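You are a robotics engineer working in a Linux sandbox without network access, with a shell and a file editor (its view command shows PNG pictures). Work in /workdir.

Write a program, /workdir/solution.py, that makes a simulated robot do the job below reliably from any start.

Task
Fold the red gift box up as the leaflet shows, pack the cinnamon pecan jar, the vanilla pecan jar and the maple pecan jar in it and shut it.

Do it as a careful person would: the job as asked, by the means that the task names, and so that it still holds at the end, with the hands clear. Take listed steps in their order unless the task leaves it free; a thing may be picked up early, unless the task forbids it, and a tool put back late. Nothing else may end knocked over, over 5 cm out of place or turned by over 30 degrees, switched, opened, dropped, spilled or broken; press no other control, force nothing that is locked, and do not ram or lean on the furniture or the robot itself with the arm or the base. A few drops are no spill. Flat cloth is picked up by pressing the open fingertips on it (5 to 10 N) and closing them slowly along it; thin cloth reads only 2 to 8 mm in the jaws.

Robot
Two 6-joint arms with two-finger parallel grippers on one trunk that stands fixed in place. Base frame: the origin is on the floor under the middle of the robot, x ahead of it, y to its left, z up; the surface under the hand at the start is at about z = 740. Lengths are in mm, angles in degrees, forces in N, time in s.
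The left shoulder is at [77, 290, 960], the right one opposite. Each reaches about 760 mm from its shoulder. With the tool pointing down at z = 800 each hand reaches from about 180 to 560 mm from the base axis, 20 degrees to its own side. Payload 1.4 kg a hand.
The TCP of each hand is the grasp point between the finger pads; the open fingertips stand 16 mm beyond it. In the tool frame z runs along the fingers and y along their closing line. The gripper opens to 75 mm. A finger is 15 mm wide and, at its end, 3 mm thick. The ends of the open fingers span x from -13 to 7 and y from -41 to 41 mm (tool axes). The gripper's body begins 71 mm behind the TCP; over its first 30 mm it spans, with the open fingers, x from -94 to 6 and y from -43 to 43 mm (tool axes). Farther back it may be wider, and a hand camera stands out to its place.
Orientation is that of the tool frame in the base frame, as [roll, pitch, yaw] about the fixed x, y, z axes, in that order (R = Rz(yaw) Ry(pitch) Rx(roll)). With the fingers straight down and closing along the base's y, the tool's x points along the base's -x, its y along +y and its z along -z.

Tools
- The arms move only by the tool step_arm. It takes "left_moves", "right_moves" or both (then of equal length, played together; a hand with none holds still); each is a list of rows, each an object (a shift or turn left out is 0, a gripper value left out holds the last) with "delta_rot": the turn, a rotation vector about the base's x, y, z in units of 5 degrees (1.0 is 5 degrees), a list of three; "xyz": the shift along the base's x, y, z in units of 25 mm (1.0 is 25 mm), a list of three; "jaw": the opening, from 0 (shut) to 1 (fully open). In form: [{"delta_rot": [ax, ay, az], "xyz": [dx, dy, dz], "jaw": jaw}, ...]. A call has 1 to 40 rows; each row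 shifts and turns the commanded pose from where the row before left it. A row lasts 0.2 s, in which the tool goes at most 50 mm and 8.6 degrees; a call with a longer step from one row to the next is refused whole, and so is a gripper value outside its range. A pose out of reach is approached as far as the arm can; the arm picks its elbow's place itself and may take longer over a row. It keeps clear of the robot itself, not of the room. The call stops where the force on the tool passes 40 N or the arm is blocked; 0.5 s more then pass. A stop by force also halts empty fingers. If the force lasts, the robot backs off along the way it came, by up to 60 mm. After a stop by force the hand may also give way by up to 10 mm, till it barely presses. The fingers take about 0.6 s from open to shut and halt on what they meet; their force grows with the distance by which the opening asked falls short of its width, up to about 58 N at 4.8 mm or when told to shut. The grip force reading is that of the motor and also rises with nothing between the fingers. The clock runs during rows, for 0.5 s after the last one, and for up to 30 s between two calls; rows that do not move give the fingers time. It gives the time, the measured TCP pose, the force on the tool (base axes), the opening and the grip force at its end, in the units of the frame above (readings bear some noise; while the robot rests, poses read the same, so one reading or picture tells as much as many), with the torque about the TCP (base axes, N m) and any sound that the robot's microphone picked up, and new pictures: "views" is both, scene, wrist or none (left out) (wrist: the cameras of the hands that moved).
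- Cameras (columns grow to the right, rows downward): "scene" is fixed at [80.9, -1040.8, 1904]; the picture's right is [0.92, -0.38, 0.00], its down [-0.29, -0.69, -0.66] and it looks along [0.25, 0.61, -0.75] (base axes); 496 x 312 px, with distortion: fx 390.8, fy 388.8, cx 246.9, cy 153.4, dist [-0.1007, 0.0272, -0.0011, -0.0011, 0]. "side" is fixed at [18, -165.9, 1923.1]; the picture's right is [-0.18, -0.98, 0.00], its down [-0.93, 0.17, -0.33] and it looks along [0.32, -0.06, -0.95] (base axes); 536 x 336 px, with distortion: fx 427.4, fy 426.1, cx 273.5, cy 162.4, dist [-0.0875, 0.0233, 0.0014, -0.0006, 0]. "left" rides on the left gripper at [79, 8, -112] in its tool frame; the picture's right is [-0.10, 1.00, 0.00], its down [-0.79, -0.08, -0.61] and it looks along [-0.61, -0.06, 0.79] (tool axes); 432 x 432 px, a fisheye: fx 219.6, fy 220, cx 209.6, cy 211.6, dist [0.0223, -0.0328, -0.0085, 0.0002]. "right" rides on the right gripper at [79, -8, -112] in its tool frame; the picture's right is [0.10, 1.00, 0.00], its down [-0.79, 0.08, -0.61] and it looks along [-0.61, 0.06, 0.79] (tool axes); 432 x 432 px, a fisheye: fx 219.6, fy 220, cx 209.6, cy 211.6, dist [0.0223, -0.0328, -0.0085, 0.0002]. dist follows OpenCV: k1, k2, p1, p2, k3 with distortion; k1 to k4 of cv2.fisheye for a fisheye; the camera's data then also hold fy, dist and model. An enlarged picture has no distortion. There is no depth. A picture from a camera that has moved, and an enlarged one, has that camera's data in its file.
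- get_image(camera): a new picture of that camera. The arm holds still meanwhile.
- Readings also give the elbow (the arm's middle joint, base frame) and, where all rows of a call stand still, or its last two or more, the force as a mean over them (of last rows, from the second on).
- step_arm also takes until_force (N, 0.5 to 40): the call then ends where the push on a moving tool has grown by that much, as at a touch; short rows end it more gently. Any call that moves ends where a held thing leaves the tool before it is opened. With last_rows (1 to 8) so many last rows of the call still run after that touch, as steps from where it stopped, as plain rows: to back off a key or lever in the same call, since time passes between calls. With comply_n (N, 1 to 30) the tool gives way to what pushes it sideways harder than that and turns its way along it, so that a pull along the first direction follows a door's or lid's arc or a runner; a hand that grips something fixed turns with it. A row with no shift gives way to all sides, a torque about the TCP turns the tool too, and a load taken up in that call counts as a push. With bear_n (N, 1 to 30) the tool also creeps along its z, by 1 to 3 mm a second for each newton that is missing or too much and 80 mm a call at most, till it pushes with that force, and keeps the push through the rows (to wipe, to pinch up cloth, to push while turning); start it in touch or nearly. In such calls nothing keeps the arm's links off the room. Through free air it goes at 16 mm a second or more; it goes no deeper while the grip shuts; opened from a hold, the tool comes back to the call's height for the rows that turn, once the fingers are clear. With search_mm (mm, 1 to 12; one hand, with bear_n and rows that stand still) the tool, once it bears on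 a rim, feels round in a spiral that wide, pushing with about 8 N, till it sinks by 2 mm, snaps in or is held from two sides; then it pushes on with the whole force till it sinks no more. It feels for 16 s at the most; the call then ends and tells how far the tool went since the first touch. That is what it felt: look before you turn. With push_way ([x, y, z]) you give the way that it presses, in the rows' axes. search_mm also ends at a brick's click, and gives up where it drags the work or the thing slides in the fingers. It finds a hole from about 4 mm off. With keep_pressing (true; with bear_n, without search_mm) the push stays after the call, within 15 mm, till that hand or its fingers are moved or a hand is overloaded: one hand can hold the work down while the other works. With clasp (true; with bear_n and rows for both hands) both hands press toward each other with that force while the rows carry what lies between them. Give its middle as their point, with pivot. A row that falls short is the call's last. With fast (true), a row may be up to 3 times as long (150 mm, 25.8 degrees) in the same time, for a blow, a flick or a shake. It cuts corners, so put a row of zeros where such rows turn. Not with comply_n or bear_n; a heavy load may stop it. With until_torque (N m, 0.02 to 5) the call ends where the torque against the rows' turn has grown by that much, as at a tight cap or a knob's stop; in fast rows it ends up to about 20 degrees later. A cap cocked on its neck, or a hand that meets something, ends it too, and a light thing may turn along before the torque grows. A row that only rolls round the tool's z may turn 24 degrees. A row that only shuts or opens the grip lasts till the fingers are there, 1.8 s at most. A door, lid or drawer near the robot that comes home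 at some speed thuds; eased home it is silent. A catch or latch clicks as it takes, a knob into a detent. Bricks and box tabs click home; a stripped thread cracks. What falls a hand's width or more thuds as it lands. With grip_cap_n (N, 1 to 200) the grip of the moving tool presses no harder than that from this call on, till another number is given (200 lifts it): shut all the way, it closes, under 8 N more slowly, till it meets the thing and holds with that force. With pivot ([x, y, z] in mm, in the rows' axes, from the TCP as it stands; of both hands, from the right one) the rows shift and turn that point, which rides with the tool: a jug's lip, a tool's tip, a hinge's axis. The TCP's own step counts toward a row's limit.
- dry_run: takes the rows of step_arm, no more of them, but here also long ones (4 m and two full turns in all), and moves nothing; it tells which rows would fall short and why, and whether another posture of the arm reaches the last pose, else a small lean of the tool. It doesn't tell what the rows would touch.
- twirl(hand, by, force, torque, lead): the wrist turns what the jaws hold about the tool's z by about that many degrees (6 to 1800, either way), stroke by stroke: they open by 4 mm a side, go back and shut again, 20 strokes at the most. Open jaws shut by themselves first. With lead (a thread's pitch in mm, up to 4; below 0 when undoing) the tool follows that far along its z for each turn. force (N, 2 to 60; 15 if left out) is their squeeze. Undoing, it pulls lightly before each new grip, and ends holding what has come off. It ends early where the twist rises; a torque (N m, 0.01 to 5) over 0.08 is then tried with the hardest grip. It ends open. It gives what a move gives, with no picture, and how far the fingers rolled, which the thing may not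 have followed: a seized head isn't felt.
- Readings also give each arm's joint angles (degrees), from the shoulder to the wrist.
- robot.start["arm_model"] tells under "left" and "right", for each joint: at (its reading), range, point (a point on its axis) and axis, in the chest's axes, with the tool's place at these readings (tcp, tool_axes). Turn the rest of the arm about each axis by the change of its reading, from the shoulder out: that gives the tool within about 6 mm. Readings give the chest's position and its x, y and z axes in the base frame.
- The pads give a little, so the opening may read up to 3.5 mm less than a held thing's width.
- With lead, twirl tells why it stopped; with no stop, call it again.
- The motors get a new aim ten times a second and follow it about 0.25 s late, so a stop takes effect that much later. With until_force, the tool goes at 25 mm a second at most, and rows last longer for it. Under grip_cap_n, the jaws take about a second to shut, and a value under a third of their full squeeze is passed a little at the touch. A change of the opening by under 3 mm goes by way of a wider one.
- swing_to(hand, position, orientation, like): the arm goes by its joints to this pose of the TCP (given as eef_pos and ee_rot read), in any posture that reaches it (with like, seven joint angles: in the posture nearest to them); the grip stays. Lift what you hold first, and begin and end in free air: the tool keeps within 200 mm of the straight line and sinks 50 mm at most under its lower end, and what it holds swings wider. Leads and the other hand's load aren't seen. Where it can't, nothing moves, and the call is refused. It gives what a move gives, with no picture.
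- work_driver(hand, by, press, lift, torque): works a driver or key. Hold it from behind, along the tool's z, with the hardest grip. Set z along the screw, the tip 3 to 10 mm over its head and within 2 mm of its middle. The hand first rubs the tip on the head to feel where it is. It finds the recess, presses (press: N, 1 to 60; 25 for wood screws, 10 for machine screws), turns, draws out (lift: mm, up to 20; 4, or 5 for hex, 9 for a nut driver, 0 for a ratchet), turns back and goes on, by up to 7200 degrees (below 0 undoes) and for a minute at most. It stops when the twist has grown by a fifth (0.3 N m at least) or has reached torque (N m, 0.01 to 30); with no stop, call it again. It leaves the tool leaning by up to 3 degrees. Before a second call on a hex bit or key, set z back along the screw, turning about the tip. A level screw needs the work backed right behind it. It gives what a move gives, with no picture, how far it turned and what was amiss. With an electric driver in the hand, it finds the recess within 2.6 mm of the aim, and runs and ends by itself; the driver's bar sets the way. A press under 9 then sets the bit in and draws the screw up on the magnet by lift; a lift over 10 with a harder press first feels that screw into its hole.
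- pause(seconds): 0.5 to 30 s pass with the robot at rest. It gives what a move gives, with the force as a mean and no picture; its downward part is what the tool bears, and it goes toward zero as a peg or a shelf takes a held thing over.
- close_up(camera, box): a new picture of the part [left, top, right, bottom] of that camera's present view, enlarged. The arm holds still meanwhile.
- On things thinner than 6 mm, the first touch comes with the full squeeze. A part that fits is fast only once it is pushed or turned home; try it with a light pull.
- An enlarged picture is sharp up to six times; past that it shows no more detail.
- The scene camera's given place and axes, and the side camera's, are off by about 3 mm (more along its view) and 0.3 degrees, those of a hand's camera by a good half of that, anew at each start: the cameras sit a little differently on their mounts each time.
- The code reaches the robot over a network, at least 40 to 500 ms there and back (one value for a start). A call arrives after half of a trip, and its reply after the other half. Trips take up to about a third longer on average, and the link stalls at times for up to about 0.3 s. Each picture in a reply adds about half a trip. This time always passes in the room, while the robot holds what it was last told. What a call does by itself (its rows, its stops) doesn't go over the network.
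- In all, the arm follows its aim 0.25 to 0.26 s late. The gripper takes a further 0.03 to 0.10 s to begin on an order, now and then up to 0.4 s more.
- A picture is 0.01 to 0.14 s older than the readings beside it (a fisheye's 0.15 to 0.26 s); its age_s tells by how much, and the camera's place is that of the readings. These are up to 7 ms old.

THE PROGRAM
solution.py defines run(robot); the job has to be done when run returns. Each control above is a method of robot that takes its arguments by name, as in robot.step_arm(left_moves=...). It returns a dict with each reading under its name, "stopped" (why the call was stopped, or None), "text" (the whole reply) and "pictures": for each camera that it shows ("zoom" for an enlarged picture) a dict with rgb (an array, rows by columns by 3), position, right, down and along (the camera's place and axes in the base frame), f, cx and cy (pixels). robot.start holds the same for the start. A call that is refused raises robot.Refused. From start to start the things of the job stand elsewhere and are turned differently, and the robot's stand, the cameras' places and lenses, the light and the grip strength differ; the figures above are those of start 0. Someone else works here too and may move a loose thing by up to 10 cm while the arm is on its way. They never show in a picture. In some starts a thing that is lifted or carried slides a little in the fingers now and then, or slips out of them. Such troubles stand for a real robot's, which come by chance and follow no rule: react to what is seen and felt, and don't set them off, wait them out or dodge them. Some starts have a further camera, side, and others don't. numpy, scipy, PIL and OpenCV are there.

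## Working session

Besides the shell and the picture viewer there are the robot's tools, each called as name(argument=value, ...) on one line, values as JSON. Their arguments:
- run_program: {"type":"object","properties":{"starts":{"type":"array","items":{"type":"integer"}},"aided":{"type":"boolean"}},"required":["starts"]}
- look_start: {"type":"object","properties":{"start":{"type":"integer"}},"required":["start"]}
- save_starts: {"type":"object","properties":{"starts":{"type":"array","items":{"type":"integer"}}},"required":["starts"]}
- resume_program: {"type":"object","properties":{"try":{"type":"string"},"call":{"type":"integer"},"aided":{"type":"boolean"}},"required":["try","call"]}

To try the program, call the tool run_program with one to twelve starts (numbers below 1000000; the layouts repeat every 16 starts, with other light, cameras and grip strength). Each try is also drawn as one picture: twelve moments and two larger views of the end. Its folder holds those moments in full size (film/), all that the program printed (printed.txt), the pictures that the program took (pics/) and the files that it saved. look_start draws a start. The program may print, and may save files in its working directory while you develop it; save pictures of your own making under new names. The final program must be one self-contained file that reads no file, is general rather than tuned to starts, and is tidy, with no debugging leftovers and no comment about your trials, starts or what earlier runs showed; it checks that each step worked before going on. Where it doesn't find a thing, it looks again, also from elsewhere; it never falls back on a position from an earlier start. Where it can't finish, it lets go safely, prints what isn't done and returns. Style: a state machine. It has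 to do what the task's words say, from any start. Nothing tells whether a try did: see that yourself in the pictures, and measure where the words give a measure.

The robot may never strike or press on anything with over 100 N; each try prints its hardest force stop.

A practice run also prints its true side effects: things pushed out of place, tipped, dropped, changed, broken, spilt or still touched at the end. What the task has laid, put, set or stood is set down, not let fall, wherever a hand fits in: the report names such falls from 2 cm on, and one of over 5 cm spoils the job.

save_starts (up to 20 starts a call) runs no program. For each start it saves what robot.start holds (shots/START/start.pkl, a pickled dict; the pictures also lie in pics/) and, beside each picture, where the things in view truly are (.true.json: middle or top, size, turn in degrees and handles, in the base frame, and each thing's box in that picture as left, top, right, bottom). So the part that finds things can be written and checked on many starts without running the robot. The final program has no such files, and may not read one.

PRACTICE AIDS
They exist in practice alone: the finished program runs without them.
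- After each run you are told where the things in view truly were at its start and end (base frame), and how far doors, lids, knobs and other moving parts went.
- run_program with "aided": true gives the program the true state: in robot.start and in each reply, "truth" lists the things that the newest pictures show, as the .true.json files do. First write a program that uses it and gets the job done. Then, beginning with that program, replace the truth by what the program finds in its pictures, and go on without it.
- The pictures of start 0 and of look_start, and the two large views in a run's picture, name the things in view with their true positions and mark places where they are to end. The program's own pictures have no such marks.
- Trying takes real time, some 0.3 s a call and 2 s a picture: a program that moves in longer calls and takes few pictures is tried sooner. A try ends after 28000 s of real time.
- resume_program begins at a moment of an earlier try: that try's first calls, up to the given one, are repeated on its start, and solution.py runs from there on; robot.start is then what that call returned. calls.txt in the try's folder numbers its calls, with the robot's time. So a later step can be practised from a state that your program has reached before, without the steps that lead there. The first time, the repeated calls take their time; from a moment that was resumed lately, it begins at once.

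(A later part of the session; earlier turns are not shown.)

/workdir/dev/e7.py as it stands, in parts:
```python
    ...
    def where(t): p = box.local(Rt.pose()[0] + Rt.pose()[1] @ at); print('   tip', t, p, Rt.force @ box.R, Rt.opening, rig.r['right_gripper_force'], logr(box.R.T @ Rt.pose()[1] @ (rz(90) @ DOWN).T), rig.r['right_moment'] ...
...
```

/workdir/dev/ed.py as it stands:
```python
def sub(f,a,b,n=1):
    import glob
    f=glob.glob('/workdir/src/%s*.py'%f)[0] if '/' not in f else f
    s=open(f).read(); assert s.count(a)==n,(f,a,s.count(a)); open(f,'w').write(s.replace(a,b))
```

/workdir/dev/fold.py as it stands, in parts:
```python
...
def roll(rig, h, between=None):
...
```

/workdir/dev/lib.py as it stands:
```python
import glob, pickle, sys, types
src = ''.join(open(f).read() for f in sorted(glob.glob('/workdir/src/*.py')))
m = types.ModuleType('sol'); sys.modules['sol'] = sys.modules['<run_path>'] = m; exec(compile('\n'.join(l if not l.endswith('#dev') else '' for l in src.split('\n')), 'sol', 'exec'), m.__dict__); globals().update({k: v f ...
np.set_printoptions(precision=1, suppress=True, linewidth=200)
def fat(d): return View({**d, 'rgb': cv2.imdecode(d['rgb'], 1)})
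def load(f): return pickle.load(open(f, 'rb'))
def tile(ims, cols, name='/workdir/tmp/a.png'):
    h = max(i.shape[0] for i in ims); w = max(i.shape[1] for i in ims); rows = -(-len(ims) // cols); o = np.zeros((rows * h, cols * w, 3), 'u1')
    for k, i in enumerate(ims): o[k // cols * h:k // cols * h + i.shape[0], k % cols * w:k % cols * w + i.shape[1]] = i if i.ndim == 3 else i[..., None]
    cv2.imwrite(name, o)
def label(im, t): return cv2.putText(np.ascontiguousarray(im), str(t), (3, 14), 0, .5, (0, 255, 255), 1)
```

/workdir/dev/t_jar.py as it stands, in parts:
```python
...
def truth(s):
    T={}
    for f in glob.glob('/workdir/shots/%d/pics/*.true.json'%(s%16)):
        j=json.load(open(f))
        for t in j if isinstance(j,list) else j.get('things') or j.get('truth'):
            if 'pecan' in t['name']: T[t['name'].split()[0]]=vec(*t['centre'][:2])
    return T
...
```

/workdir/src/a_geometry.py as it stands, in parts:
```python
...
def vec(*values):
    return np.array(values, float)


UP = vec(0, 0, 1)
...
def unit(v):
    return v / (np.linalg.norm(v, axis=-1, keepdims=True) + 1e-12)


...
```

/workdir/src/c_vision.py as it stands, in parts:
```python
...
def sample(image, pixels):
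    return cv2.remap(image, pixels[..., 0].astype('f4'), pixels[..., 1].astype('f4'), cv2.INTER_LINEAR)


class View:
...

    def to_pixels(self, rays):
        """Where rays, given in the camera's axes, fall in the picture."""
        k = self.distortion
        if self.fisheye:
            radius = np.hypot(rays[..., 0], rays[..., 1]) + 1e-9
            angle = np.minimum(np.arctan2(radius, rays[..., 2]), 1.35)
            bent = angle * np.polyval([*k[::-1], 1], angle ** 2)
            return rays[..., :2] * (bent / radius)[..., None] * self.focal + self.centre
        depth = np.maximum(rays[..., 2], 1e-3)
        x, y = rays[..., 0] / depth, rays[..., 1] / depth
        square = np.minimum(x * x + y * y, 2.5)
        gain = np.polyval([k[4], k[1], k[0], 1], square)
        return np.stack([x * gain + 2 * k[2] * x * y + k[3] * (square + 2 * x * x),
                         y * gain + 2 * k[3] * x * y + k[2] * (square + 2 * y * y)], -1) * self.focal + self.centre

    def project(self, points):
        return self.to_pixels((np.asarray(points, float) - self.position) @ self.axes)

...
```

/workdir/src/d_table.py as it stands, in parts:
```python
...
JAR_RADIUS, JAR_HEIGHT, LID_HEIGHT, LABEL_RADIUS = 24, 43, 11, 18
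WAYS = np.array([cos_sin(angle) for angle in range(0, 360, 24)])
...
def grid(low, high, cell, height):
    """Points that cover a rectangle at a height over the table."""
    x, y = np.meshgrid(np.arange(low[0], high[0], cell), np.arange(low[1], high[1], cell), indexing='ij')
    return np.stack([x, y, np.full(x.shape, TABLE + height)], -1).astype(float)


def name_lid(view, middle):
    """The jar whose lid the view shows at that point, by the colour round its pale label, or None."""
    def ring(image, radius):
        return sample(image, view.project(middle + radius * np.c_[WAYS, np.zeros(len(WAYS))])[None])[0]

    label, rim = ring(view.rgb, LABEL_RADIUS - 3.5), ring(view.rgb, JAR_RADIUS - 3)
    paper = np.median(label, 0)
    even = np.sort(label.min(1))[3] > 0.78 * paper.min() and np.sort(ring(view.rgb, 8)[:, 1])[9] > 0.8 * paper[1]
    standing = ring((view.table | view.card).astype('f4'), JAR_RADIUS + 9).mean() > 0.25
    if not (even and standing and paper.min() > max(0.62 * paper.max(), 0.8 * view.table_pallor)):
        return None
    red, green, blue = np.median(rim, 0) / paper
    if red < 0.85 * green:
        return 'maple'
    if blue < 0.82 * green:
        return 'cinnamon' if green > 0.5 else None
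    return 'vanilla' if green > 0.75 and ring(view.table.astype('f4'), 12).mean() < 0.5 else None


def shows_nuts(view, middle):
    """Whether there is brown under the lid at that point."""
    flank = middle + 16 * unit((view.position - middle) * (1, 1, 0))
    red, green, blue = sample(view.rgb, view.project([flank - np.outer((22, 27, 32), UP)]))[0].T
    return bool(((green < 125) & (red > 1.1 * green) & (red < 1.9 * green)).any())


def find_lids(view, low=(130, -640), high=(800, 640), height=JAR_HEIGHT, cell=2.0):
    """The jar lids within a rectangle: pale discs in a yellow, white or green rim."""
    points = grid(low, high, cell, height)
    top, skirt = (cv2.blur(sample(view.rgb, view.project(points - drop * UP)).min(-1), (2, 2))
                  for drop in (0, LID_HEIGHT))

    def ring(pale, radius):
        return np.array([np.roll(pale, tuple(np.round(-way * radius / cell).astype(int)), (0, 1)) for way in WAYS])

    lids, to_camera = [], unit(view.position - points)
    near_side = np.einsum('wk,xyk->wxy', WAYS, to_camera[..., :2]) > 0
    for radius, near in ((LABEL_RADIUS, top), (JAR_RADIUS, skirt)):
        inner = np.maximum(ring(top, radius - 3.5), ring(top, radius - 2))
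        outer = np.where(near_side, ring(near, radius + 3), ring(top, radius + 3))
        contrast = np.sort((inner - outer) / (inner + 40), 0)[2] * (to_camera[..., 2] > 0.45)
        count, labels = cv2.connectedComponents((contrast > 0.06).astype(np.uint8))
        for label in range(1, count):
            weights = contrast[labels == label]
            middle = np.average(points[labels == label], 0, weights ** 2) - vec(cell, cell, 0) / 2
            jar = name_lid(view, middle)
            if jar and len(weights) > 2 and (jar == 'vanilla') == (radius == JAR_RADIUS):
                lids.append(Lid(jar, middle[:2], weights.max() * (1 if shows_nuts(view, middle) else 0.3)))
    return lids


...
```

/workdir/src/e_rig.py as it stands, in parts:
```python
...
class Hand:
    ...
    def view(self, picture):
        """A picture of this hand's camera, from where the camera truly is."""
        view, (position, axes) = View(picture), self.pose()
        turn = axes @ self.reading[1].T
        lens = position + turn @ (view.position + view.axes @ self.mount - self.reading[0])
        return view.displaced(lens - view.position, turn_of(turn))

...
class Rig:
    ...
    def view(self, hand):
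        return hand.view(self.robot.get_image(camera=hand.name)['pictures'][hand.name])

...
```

View /workdir/tmp/a.png

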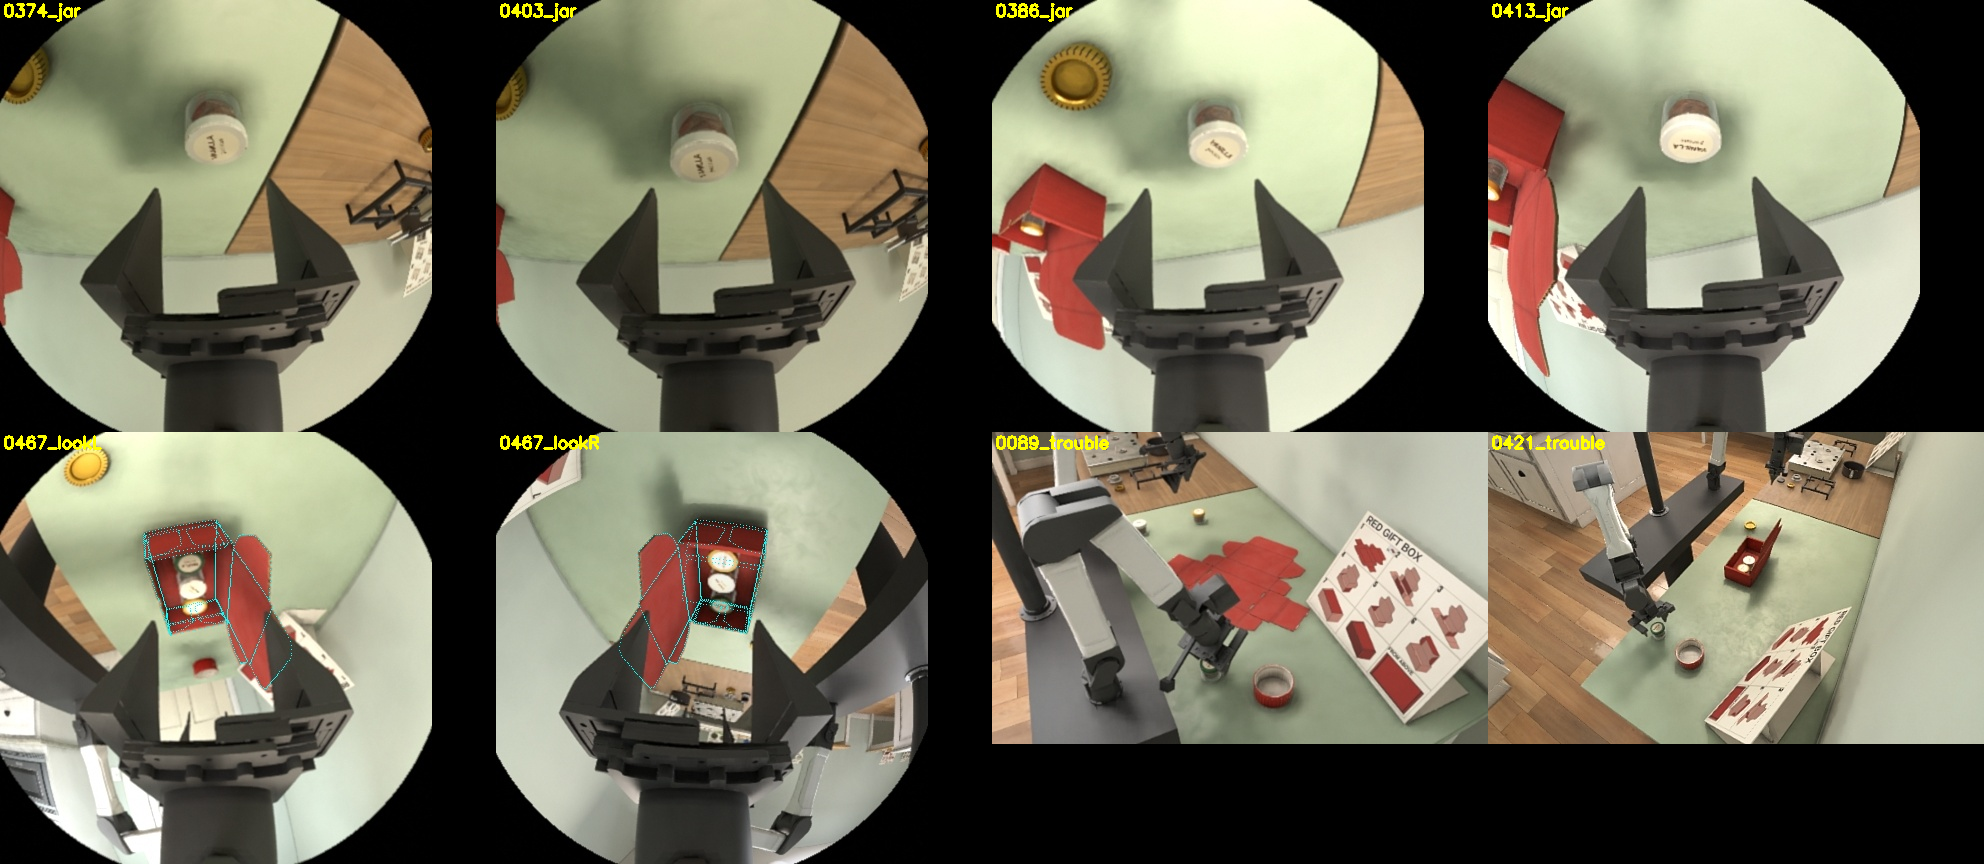

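```bash
cd /workdir; cat dev/t_jar.py dev/t_map.py; python3 dev/t_jar.py '07[34]*' > tmp/before.txt; cat > tmp/e.py <<'E'
import sys; sys.path.insert(0,'dev')
from ed import sub
sub('c', '''        self.table_pallor = np.median(self.rgb[self.table].min(1)) if self.table.any() else 120
''', '''
    def pallor(self):
        """How pale each pixel is, and the table; what has the table's hue counts as darker."""
        pale, greenness = self.rgb.min(-1), cv2.blur(np.log((self.rgb[..., 1] + 9) / (self.rgb[..., 0] + 9)), (3, 3))
        table = self.table if self.table.any() else self.lit
        weight = np.interp(np.median(greenness[table]) - greenness, (0.04, 0.11), (0.6, 1))
        return (pale * weight).astype('f4'), 0.6 * np.median(pale[table])
''')
sub('d', '''def name_lid(view, middle):''', '''def name_lid(view, middle, table_pallor):''')
sub('d', '''0.8 * view.table_pallor''', '''table_pallor''')
sub('d', '''    points = grid(low, high, cell, height)
    top, skirt = (cv2.blur(sample(view.rgb, view.project(points - drop * UP)).min(-1), (2, 2))
                  for drop in (0, LID_HEIGHT))
''', '''    points, (pallor, table_pallor) = grid(low, high, cell, height), view.pallor()
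    top, skirt = (cv2.blur(sample(pallor, view.project(points - drop * UP)), (2, 2)) for drop in (0, LID_HEIGHT))
''')
sub('d', 'jar = name_lid(view, middle)', 'jar = name_lid(view, middle, table_pallor)')
E
python3 tmp/e.py; python3 dev/t_jar.py '07[34]*' > tmp/after.txt; paste tmp/before.txt tmp/after.txt | grep -v -E 'maple|cinnamon' | cut -c1-200
```

```text
import sys,re,json; sys.path.insert(0,'/workdir/dev')
from lib import *
def truth(s):
    T={}
    for f in glob.glob('/workdir/shots/%d/pics/*.true.json'%(s%16)):
        j=json.load(open(f))
        for t in j if isinstance(j,list) else j.get('things') or j.get('truth'):
            if 'pecan' in t['name']: T[t['name'].split()[0]]=vec(*t['centre'][:2])
    return T
for d in sorted(sum((glob.glob('/workdir/runs/'+a) for a in sys.argv[1:]),[])):
    s=int(d.split('start')[1]); T=truth(s); e=vec(*map(int,re.search(r'err (\S+)',open(d+'/log.txt').read())[1].split(',')[:2])); o=''
    vs=[fat(v) for v in load(sorted(glob.glob(d+'/*_survey.pkl'))[0])]; L=[l for v in vs for l in find_lids(v) if l.score>.06]; J=find_jars(vs)
    for j in JARS:
        g=[l for l in L if l.jar==j and np.linalg.norm(l.spot-e-T[j])<28]; b=[l for l in L if l.jar==j and np.linalg.norm(l.spot-e-T[j])>=28]
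        o+=' %s %d/%.2f%s %s'%(j[0],len(g),sum(l.score for l in g),' FP%d/%.2f'%(len(b),max(l.score for l in b)) if b else '',(J[j]-e-T[j]).round().astype(int) if j in J else None)
    o+=' |'
    for f in sorted(glob.glob(d+'/*_jar.pkl'))[:6]:
        v,spot=load(f); o+=' '+','.join('%s%s%.2f'%(l.jar[0],(l.spot-e-T[l.jar]).round().astype(int),l.score) for l in find_lids(fat(v),spot-60,spot+60,cell=1.))+';'
    print(s,o.replace('[ ','[').replace('  ',' '))
import sys; sys.path.insert(0,'/workdir/dev')
from lib import *
ims=[]; R=types.SimpleNamespace(reaches=lambda *a:True)
for f in sorted(sum((glob.glob('/workdir/runs/%s/map.pkl'%a) for a in sys.argv[1:]),[])):
    vs,pose,jars=load(f); vs=[fat(v) for v in vs]; box=Box(*pose); t=TableMap(vs,box,jars); work=choose_work_place(t)
    im = np.dstack([t.inland > 0, (t.inland > 0) & (t.free > 0), (t.inland > 0) & (t.free > 0)]).astype('u1') * 200
    for b, c in ((box, (0, 0, 255)), (Box(*work.pose), (0, 128, 0))): im[tuple(t.cells(outline_of(b)[:, :2]).T)] = c
    poses=plan_slide(t,box,work); st=load('/workdir/shots/9/start.pkl'); H=[Hand(n,st) for n in('left','right')]; px=lambda s: tuple(int(v) for v in t.cells(s)[::-1]); o=''
    for j in JARS:
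        s=jars[j]; cv2.circle(im, px(s), 6, (0, 128, 255)); h=H[int(s[1]<0)]; others=[v for k,v in jars.items() if k!=j]
        if in_the_way([s],poses)[0] or not plan_grasp(R,h,s,PACK_LEAN,t,others):
            try: take,put=plan_parking(R,h,s,t,others,poses); jars[j]=put.place.pose[:2]; cv2.line(im,px(s),px(jars[j]),(0,0,0)); cv2.circle(im, px(jars[j]), 6, (0, 0, 0)); o+=' %s %s->%s'%(j[0],s.round(),jars[j])
            except Trouble as e: o+=' %s FAIL'%j
    print(f.split('/')[-2],work.pose,t.front,o); ims.append(label(im[::-1,::-1],f.split('/')[-2]))
tile(ims,4)
1  c 1/0.23 [1 3] v 3/0.70 [-3 7] m 2/0.63 [0 1] | c[8 -1]0.44; c[9 -3]0.41; v[-5 6]0.30; v[-4 5]0.26;	1  c 1/0.24 [1 4] v 3/1.09 [-4 7] m 2/0.65 [0 2] | c[8 -1]0.43; c[10 -3]0.38; v[-6 7]0.47; v[-5 5
12  c 3/1.09 [-1 1] v 3/0.38 [0 0] m 1/0.13 [-1 -4] | m[-1 -3]0.16; m[-1 -3]0.15; c[7 9]0.48; c[6 9]0.45; c[-62 -64]0.47; c[-63 -64]0.45;	12  c 3/1.09 [0 1] v 3/0.69 [-1 -1] m 1/0.18 [0 -4] | m[-1 -3]
2  c 3/0.81 [-3 4] v 3/0.64 [-4 5] m 3/0.90 [4 -3] | c[1 0]0.46; c[2 -1]0.44; c[-43 192]0.48; c[-43 191]0.45; v[2 4]0.27; v[2 2]0.23;	2  c 3/0.65 [-3 5] v 3/0.57 FP1/0.14 [-5 5] m 3/0.95 [4 -3] | c[1 
4  c 3/0.99 [-1 3] v 2/0.64 [0 2] m 2/0.60 [-2 -3] | c[-1 3]0.49; c[1 2]0.47; v[0 2]0.21; v[-1 1]0.13; v[-1 1]0.22; v[0 1]0.10;	4  c 3/0.73 [-1 3] v 3/0.72 [-3 4] m 2/0.59 [-2 -3] | c[0 3]0.49; c[1 2]
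7  c 4/1.17 [-3 3] v 3/0.60 [-5 4] m 3/0.74 [0 -3] | m[1 -3]0.51; m[2 -3]0.52;	7  c 3/0.68 [-3 3] v 3/0.60 [-6 5] m 3/0.78 [0 -2] | m[2 -3]0.61; m[2 -3]0.61;
9  c 4/1.36 [-3 4] v 3/0.76 [-5 7] m 2/0.55 [-3 -7] | v[-2 -1]0.29; v[-1 -1]0.23; m[-2 -2]0.52; m[-3 -2]0.47; c[5 2]0.47; c[5 2]0.44;	9  c 4/1.21 FP1/0.10 [-3 5] v 3/0.68 FP1/0.07 [-6 7] m 2/0.29 [-2 
0  c 3/0.75 [-3 3] v 2/0.30 [-4 0] m 1/0.15 [-1 -5] | c[-2 -2]0.45; c[-3 -4]0.43; c[ 8 124]0.45; c[12 125]0.43; ; v[-3 7]0.11;	0  c 3/0.78 [-1 3] v 2/0.28 [-4 1] m 1/0.16 [-1 -5] | c[-2 -2]0.45; c[-3 
1  c 2/0.37 [-4 8] v 3/0.50 [-3 7] m 2/0.63 [1 1] | c[-2 7]0.40; c[2 2]0.40; v[-4 4]0.32; v[-5 4]0.30;	1  c 1/0.20 [0 5] v 3/0.80 FP1/0.19 [-3 7] m 2/0.68 [1 2] | c[-1 6]0.38; c[3 1]0.39; v[-5 5]0.47;
10  c 3/1.00 [0 2] v 2/0.58 [1 2] m 3/0.81 [1 -3] | c[4 6]0.47; c[4 7]0.46; v[1 9]0.27; v[0 9]0.26; m[10 3]0.53; m[10 4]0.52;	10  c 3/0.80 [0 2] v 2/0.60 [0 2] m 3/0.76 [2 -3] | c[5 6]0.47; c[5 7]0.46
13  c 3/1.26 [-3 4] v 2/0.35 FP1/0.10 [-3 3] m 1/0.15 [-1 -2] | c[-4 3]0.47; c[-4 2]0.44;	13  c 3/1.25 [-3 4] v 2/0.55 FP1/0.10 [-3 3] m 1/0.18 [0 -2] | c[-3 2]0.47; c[-3 1]0.44;
15  c 4/1.42 [0 5] v 3/0.79 [-1 5] m 2/0.64 [1 -1] | c[-1 2]0.49; c[-2 2]0.45; v[-2 2]0.34; v[-3 2]0.30; c[39 86]0.45; c[39 87]0.43;	15  c 4/1.43 [0 4] v 3/0.93 FP1/0.13 [-1 5] m 2/0.67 [1 -1] | c[0 1
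3  c 3/0.85 [-6 5] v 1/0.16 [-3 6] m 3/1.40 [3 1] | v[-3 4]0.26; v[-5 2]0.21; m[5 1]0.51; m[6 1]0.49; c[7 13]0.45; c[8 13]0.43;	3  c 2/0.35 [-5 5] v 0/0.00 None m 3/1.33 [3 0] | v[-5 4]0.42; v[-6 3]0.
4  c 3/0.98 [-1 1] v 2/0.64 [-1 1] m 2/0.60 [-1 0] | c[-2 1]0.50; c[-4 0]0.48; ; v[71 -42]0.30; v[70 -42]0.24; c[4 60]0.47;	4  c 3/0.75 [-1 2] v 3/0.99 [-2 3] m 2/0.62 [-1 0] | c[-2 1]0.50; c[-3 0]0.4
5  c 3/1.18 [1 2] v 2/0.15 FP1/0.10 [2 4] m 3/0.35 [0 -4] | m[-1 0]0.53; m[0 0]0.50; m[-3 -62]0.52; m[-3 -62]0.48; m[-2 -61]0.52; m[-2 -61]0.48;	5  c 3/0.94 [1 3] v 2/0.17 FP1/0.11 [2 4] m 3/0.40 [0 -
6  c 3/0.81 [-3 4] v 3/0.76 [-2 3] m 2/0.58 [1 -5] |	6  c 3/0.63 [-2 4] v 3/1.00 [-3 4] m 2/0.63 [1 -4] |
7  c 4/1.17 [-4 3] v 3/0.61 [-6 4] m 3/0.73 [-1 -1] | m[-1 -1]0.51; m[0 -2]0.52; c[3 7]0.49; c[3 7]0.46; ; v[-12 -47]0.36;	7  c 3/0.68 [-3 3] v 3/0.61 [-7 5] m 3/0.76 [0 0] | m[-1 -1]0.61; m[0 -2]0.63
8  c 3/1.31 FP1/0.14 [-3 5] v 2/0.58 [-3 7] m 2/0.31 [1 -1] | c[-3 1]0.46; c[-5 3]0.44; v[-3 1]0.32; v[-4 1]0.29;	8  c 3/1.03 [-4 5] v 2/0.53 [-4 7] m 2/0.33 [1 -2] | c[-3 1]0.46; c[-4 3]0.44; v[-3 2]
9  c 4/1.35 [-3 4] v 3/0.74 [-4 7] m 2/0.59 [-3 -8] | v[1 -2]0.28; v[1 -3]0.23; m[-3 -3]0.52; m[-3 -2]0.49; c[32 -38]0.33; c[33 -41]0.47;	9  c 4/1.19 [-2 4] v 3/0.69 [-5 6] m 2/0.29 [-2 -6] | v[-1 -1]
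```

```bash
cd /workdir; cat > tmp/t.py <<'E'
import sys,re,json; sys.argv=sys.argv[:1]; sys.path.insert(0,'/workdir/dev')
from t_jar import *
ims=[]
for s,j in ((3,'vanilla'),(5,'vanilla'),(0,'vanilla'),(13,'vanilla'),(0,'maple'),(13,'maple'),(5,'maple'),(1,'cinnamon')):
    d='runs/074_start%d'%s; T=truth(s); vs=[fat(v) for v in load(sorted(glob.glob(d+'/*_survey.pkl'))[0])]
    for v in vs[int(T[j][1]<0)::2]:
        u=v.project(vec(*T[j],783)); M=np.float32([[3,0,110-3*u[0]],[0,3,110-3*u[1]]])
        L=[l for l in find_lids(v) if np.linalg.norm(l.spot-T[j])<28]
        ims.append(label(cv2.warpAffine(v.rgb[...,::-1].astype('u1'),M,(220,220)),'%d %s'%(s,' '.join('%s%.2f'%(l.jar[0],l.score) for l in L))))
tile(ims,6)
E
python3 tmp/t.py
```

```text
(no output)
```

View /workdir/tmp/a.png

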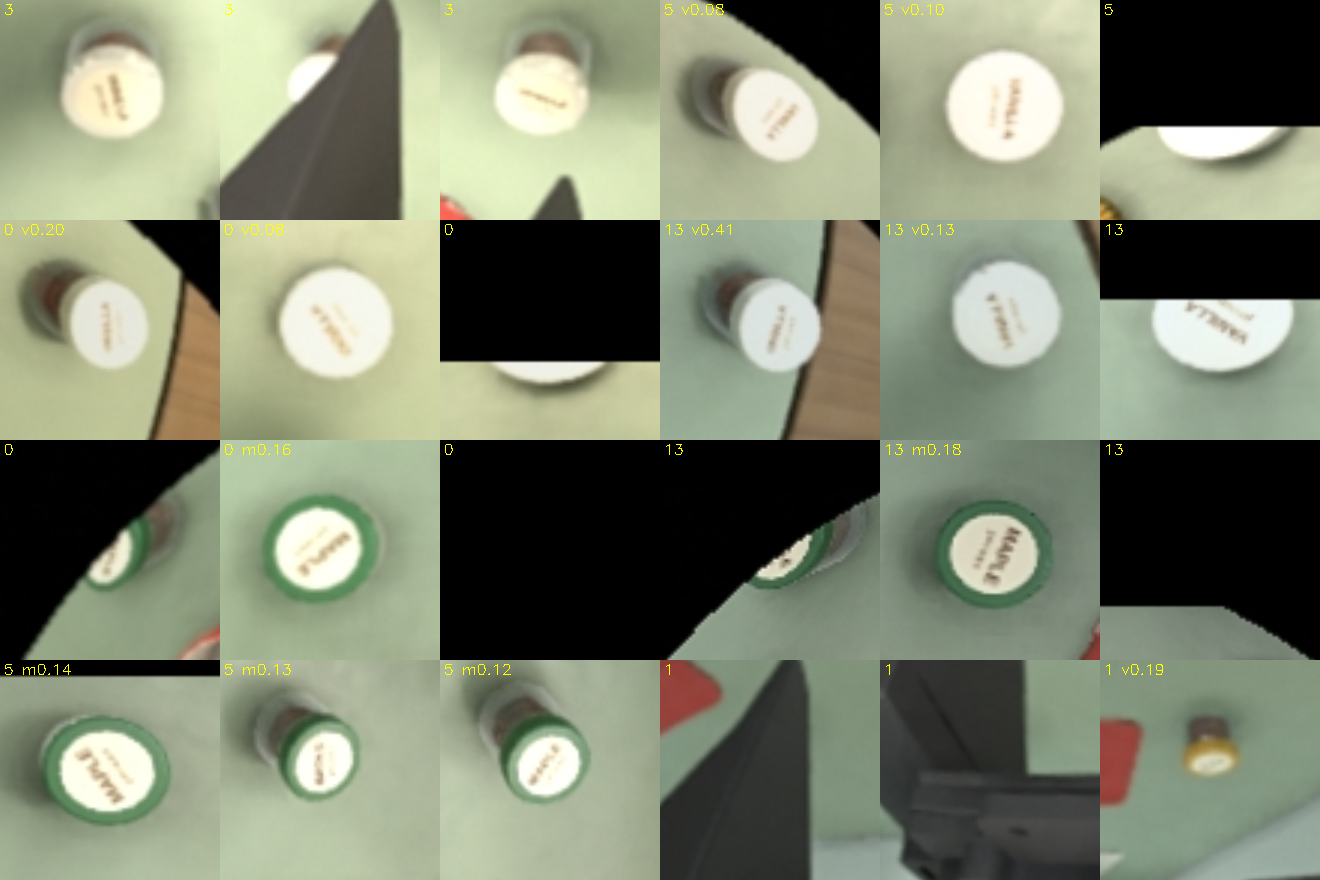

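```bash
cd /workdir; cat > tmp/e.py <<'E'
import sys,re; sys.path.insert(0,'dev')
from ed import sub
s=open('src/c_vision.py').read(); a=s.index('\n    def pallor'); b=s.index('\n    def to_pixels')
open('src/c_vision.py','w').write(s[:a]+'        self.table_pallor = np.median(self.rgb[self.table].min(1)) if self.table.any() else 120\n'+s[b:])
sub('d', '''def name_lid(view, middle, table_pallor):''', '''def name_lid(view, middle):''')
sub('d', 'jar = name_lid(view, middle, table_pallor)', 'jar = name_lid(view, middle)')
s=open('src/d_table.py').read(); a=s.index('    points, (pallor, table_pallor)'); b=s.index('        count, labels = cv2.connectedComponents((contrast')
s=s[:a]+'''    def ring(image, radius):
        return np.array([np.roll(image, tuple(np.round(-way * radius / cell).astype(int)), (0, 1)) for way in WAYS])

    def steps(image, radius, depth):
        """How much the image falls off, in each way, at the edge of a disc of that radius and depth."""
        top, skirt = (cv2.blur(sample(image, view.project(points - drop * UP)), (2, 2)) for drop in (0, depth))
        inner = np.maximum(ring(top, radius - 3.5), ring(top, radius - 2))
        return inner - np.where(near_side, ring(skirt, radius + 3), ring(top, radius + 3))

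    lids, points = [], grid(low, high, cell, height)
    to_camera = unit(view.position - points)
    near_side = np.einsum('wk,xyk->wxy', WAYS, to_camera[..., :2]) > 0
    levels = np.log(view.rgb + 40)
    pallor, warmth = levels.min(-1), np.minimum(levels[..., 0] - levels[..., 1], 0.1)
    for plain, falls in ((False, steps(pallor, LABEL_RADIUS, 0)),
                         (True, sum(np.maximum(steps(image, JAR_RADIUS, LID_HEIGHT), 0) for image in (pallor, warmth)))):
        contrast = np.sort(falls, 0)[2] * (to_camera[..., 2] > 0.45)
'''+s[b:]
s=s.replace("table_pallor)):","0.7 * view.table_pallor)):").replace("== (radius == JAR_RADIUS)","== plain").replace("(contrast > 0.06)","(contrast > 0.07)").replace("else 0.3)","else 0.4)").replace("(green < 125) & (red > 1.1 * green)","(green < 135) & (red > 1.05 * green)")
open('src/d_table.py','w').write(s)
E
python3 tmp/e.py; sed -i "s/\[:6\]:/:/; s/'%s%s%.2f'%(l.jar\[0\],(l.spot-e-T\[l.jar\]).round().astype(int),l.score)/'%s%d'%(l.jar[0],100*l.score)/" dev/t_jar.py; python3 dev/t_jar.py '07[34]*' '068*'
```

```text
0  c 3/0.89 [-3 5] v 2/0.39 [-5 2] m 1/0.26 [0 -4] | c61; c61;
1  c 2/0.43 [-2 8] v 3/0.92 [-3 7] m 2/0.97 [1 1] |
12  c 3/1.38 [-1 1] v 3/0.59 [0 0] m 1/0.24 [0 -4] |
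13  c 3/1.65 [-3 3] v 2/0.51 FP1/0.11 [-3 3] m 1/0.27 [-1 -2] | c66; c65; c67; c65;
15  c 4/1.81 [0 4] v 3/0.98 FP1/0.07 [0 5] m 2/0.99 [1 -1] | c64; c62; c64; c63;
2  c 3/0.96 [-3 4] v 3/0.76 FP1/0.07 [-4 5] m 3/1.22 [4 -4] | c61; c60; c62;
3  c 3/1.00 [-6 4] v 1/0.21 [-4 4] m 3/1.86 [2 0] | v36; m71; m67; m69;
4  c 3/1.34 [-1 2] v 3/1.28 FP1/0.08 [-1 2] m 2/0.90 [-2 -4] | c67; c68; c67; c67;
5  c 3/1.52 [1 1] v 2/0.41 [2 2] m 3/0.59 [-1 -1] | m72;
6  c 3/1.04 [-1 2] v 3/1.04 FP1/0.07 [-1 2] m 2/0.88 [2 -2] |
7  c 4/1.41 [-4 4] v 3/0.73 [-6 5] m 3/1.10 [0 -2] | ;
8  c 3/1.74 [-4 3] v 2/0.69 [-4 6] m 2/1.04 [2 1] | c65; c67; c67; c66;
1  c 2/0.44 [-2 6] v 3/0.93 FP1/0.11 [-3 7] m 2/0.92 [0 1] | c58; c52; v45; v39;
12  c 3/1.37 [-1 1] v 3/0.62 [0 0] m 1/0.23 [0 -4] | m74; m27; c65; c59; c64; c59; v36; v24; m80; m76;
2  c 3/0.96 [-3 4] v 3/0.75 FP1/0.10 [-4 5] m 3/1.22 [4 -3] | c62; c58; c65; c59; v40; v34; m74; m69;
4  c 3/1.36 [-1 2] v 2/0.86 [0 2] m 2/0.87 [-2 -4] | c68; c63; v32; v21; v32; v18; v33; v20;
7  c 4/1.42 [-3 3] v 3/0.76 [-5 4] m 3/1.11 [0 -3] | m71; m72;
9  c 4/1.71 [-3 4] v 3/0.94 FP1/0.06 [-5 7] m 2/0.80 [-2 -7] | v42; v35; m73; m64; c63; c58; v30; v34; v33; v22; v30; v24;
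0  c 3/0.87 [-3 3] v 2/0.38 [-4 1] m 1/0.28 [-1 -5] | c60; c56; c59; c56; v13; v20; v8; v19; v7; v17; v7; v15; v8; v17; v7;
1  c 2/0.41 [-4 8] v 3/0.91 [-3 5] m 2/0.96 [1 1] | c51; c51; v47; v44;
10  c 3/1.38 [0 2] v 2/0.74 [1 2] m 3/1.29 [2 -3] | c62; c60; v39; v38; m75; m73;
13  c 3/1.63 [-3 4] v 2/0.51 FP1/0.10 [-3 3] m 1/0.29 [-1 -2] | c64; c58;
15  c 4/1.78 [0 5] v 3/1.01 FP2/0.08 [-1 5] m 2/0.99 [1 -2] | c67; c59; v50; v44; c60; c57; v44; v45; m70; m67;
3  c 3/1.00 [-6 5] v 1/0.20 [-3 6] m 3/1.91 [3 1] | v37; v31; m71; m68; c59; c56; v15; v14; m69; m61; m65; m61; m31; m28;
4  c 3/1.35 [-1 1] v 2/0.85 [-1 1] m 2/0.88 [-1 0] | c69; c65; v13; v44; v37; c64; c59; v32; v33; m72; m66;
5  c 3/1.52 [1 2] v 2/0.42 FP1/0.11 [2 3] m 3/0.88 [-1 -6] | m75; m70; m74; m66; m74; m66; m75; m67; m63; m63;
6  c 3/1.06 [-3 4] v 3/1.02 FP1/0.06 [-2 3] m 2/0.84 [1 -5] |
7  c 4/1.43 [-4 3] v 3/0.77 [-6 4] m 3/1.09 [-1 -1] | m72; m74; c67; c61; v12,v7; v53; v46; m73; m66;
8  c 3/1.75 FP1/0.15 [-3 5] v 2/0.70 [-4 7] m 2/1.01 [0 -1] | c61; c57; v48; v44;
9  c 4/1.70 [-3 4] v 3/0.92 [-4 7] m 2/0.86 [-3 -8] | v41; v35; m73; m66; c40; c64; c62; v33; v26; m75; m69;
```

```bash
cd /workdir; cat > tmp/t.py <<'E'
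import sys; sys.path.insert(0,'/workdir/dev')
from lib import *
ims=[]
for f in ('074_start0/0403','074_start0/0374','074_start3/0386','074_start7/0384','074_start4/0058'):
    v,spot=load('runs/%s_jar.pkl'%f); v=fat(v); P=grid(spot-60,spot+60,.5,43); rgb=sample(v.rgb,v.project(P)); lv=np.log(rgb+40)
    im=np.ascontiguousarray(rgb[...,::-1].astype('u1'))
    for l in find_lids(v,spot-60,spot+60,cell=1.): cv2.circle(im,tuple(((l.spot-spot+60)*2).astype(int)[::-1].tolist()),48,(255,0,0))
    ims+=[im,np.clip((lv.min(-1)-4.4)*200,0,255).astype('u1'),np.clip((lv[...,0]-lv[...,1])*800+128,0,255).astype('u1')]
tile(ims,6)
E
python3 tmp/t.py
```

```text
(no output)
```

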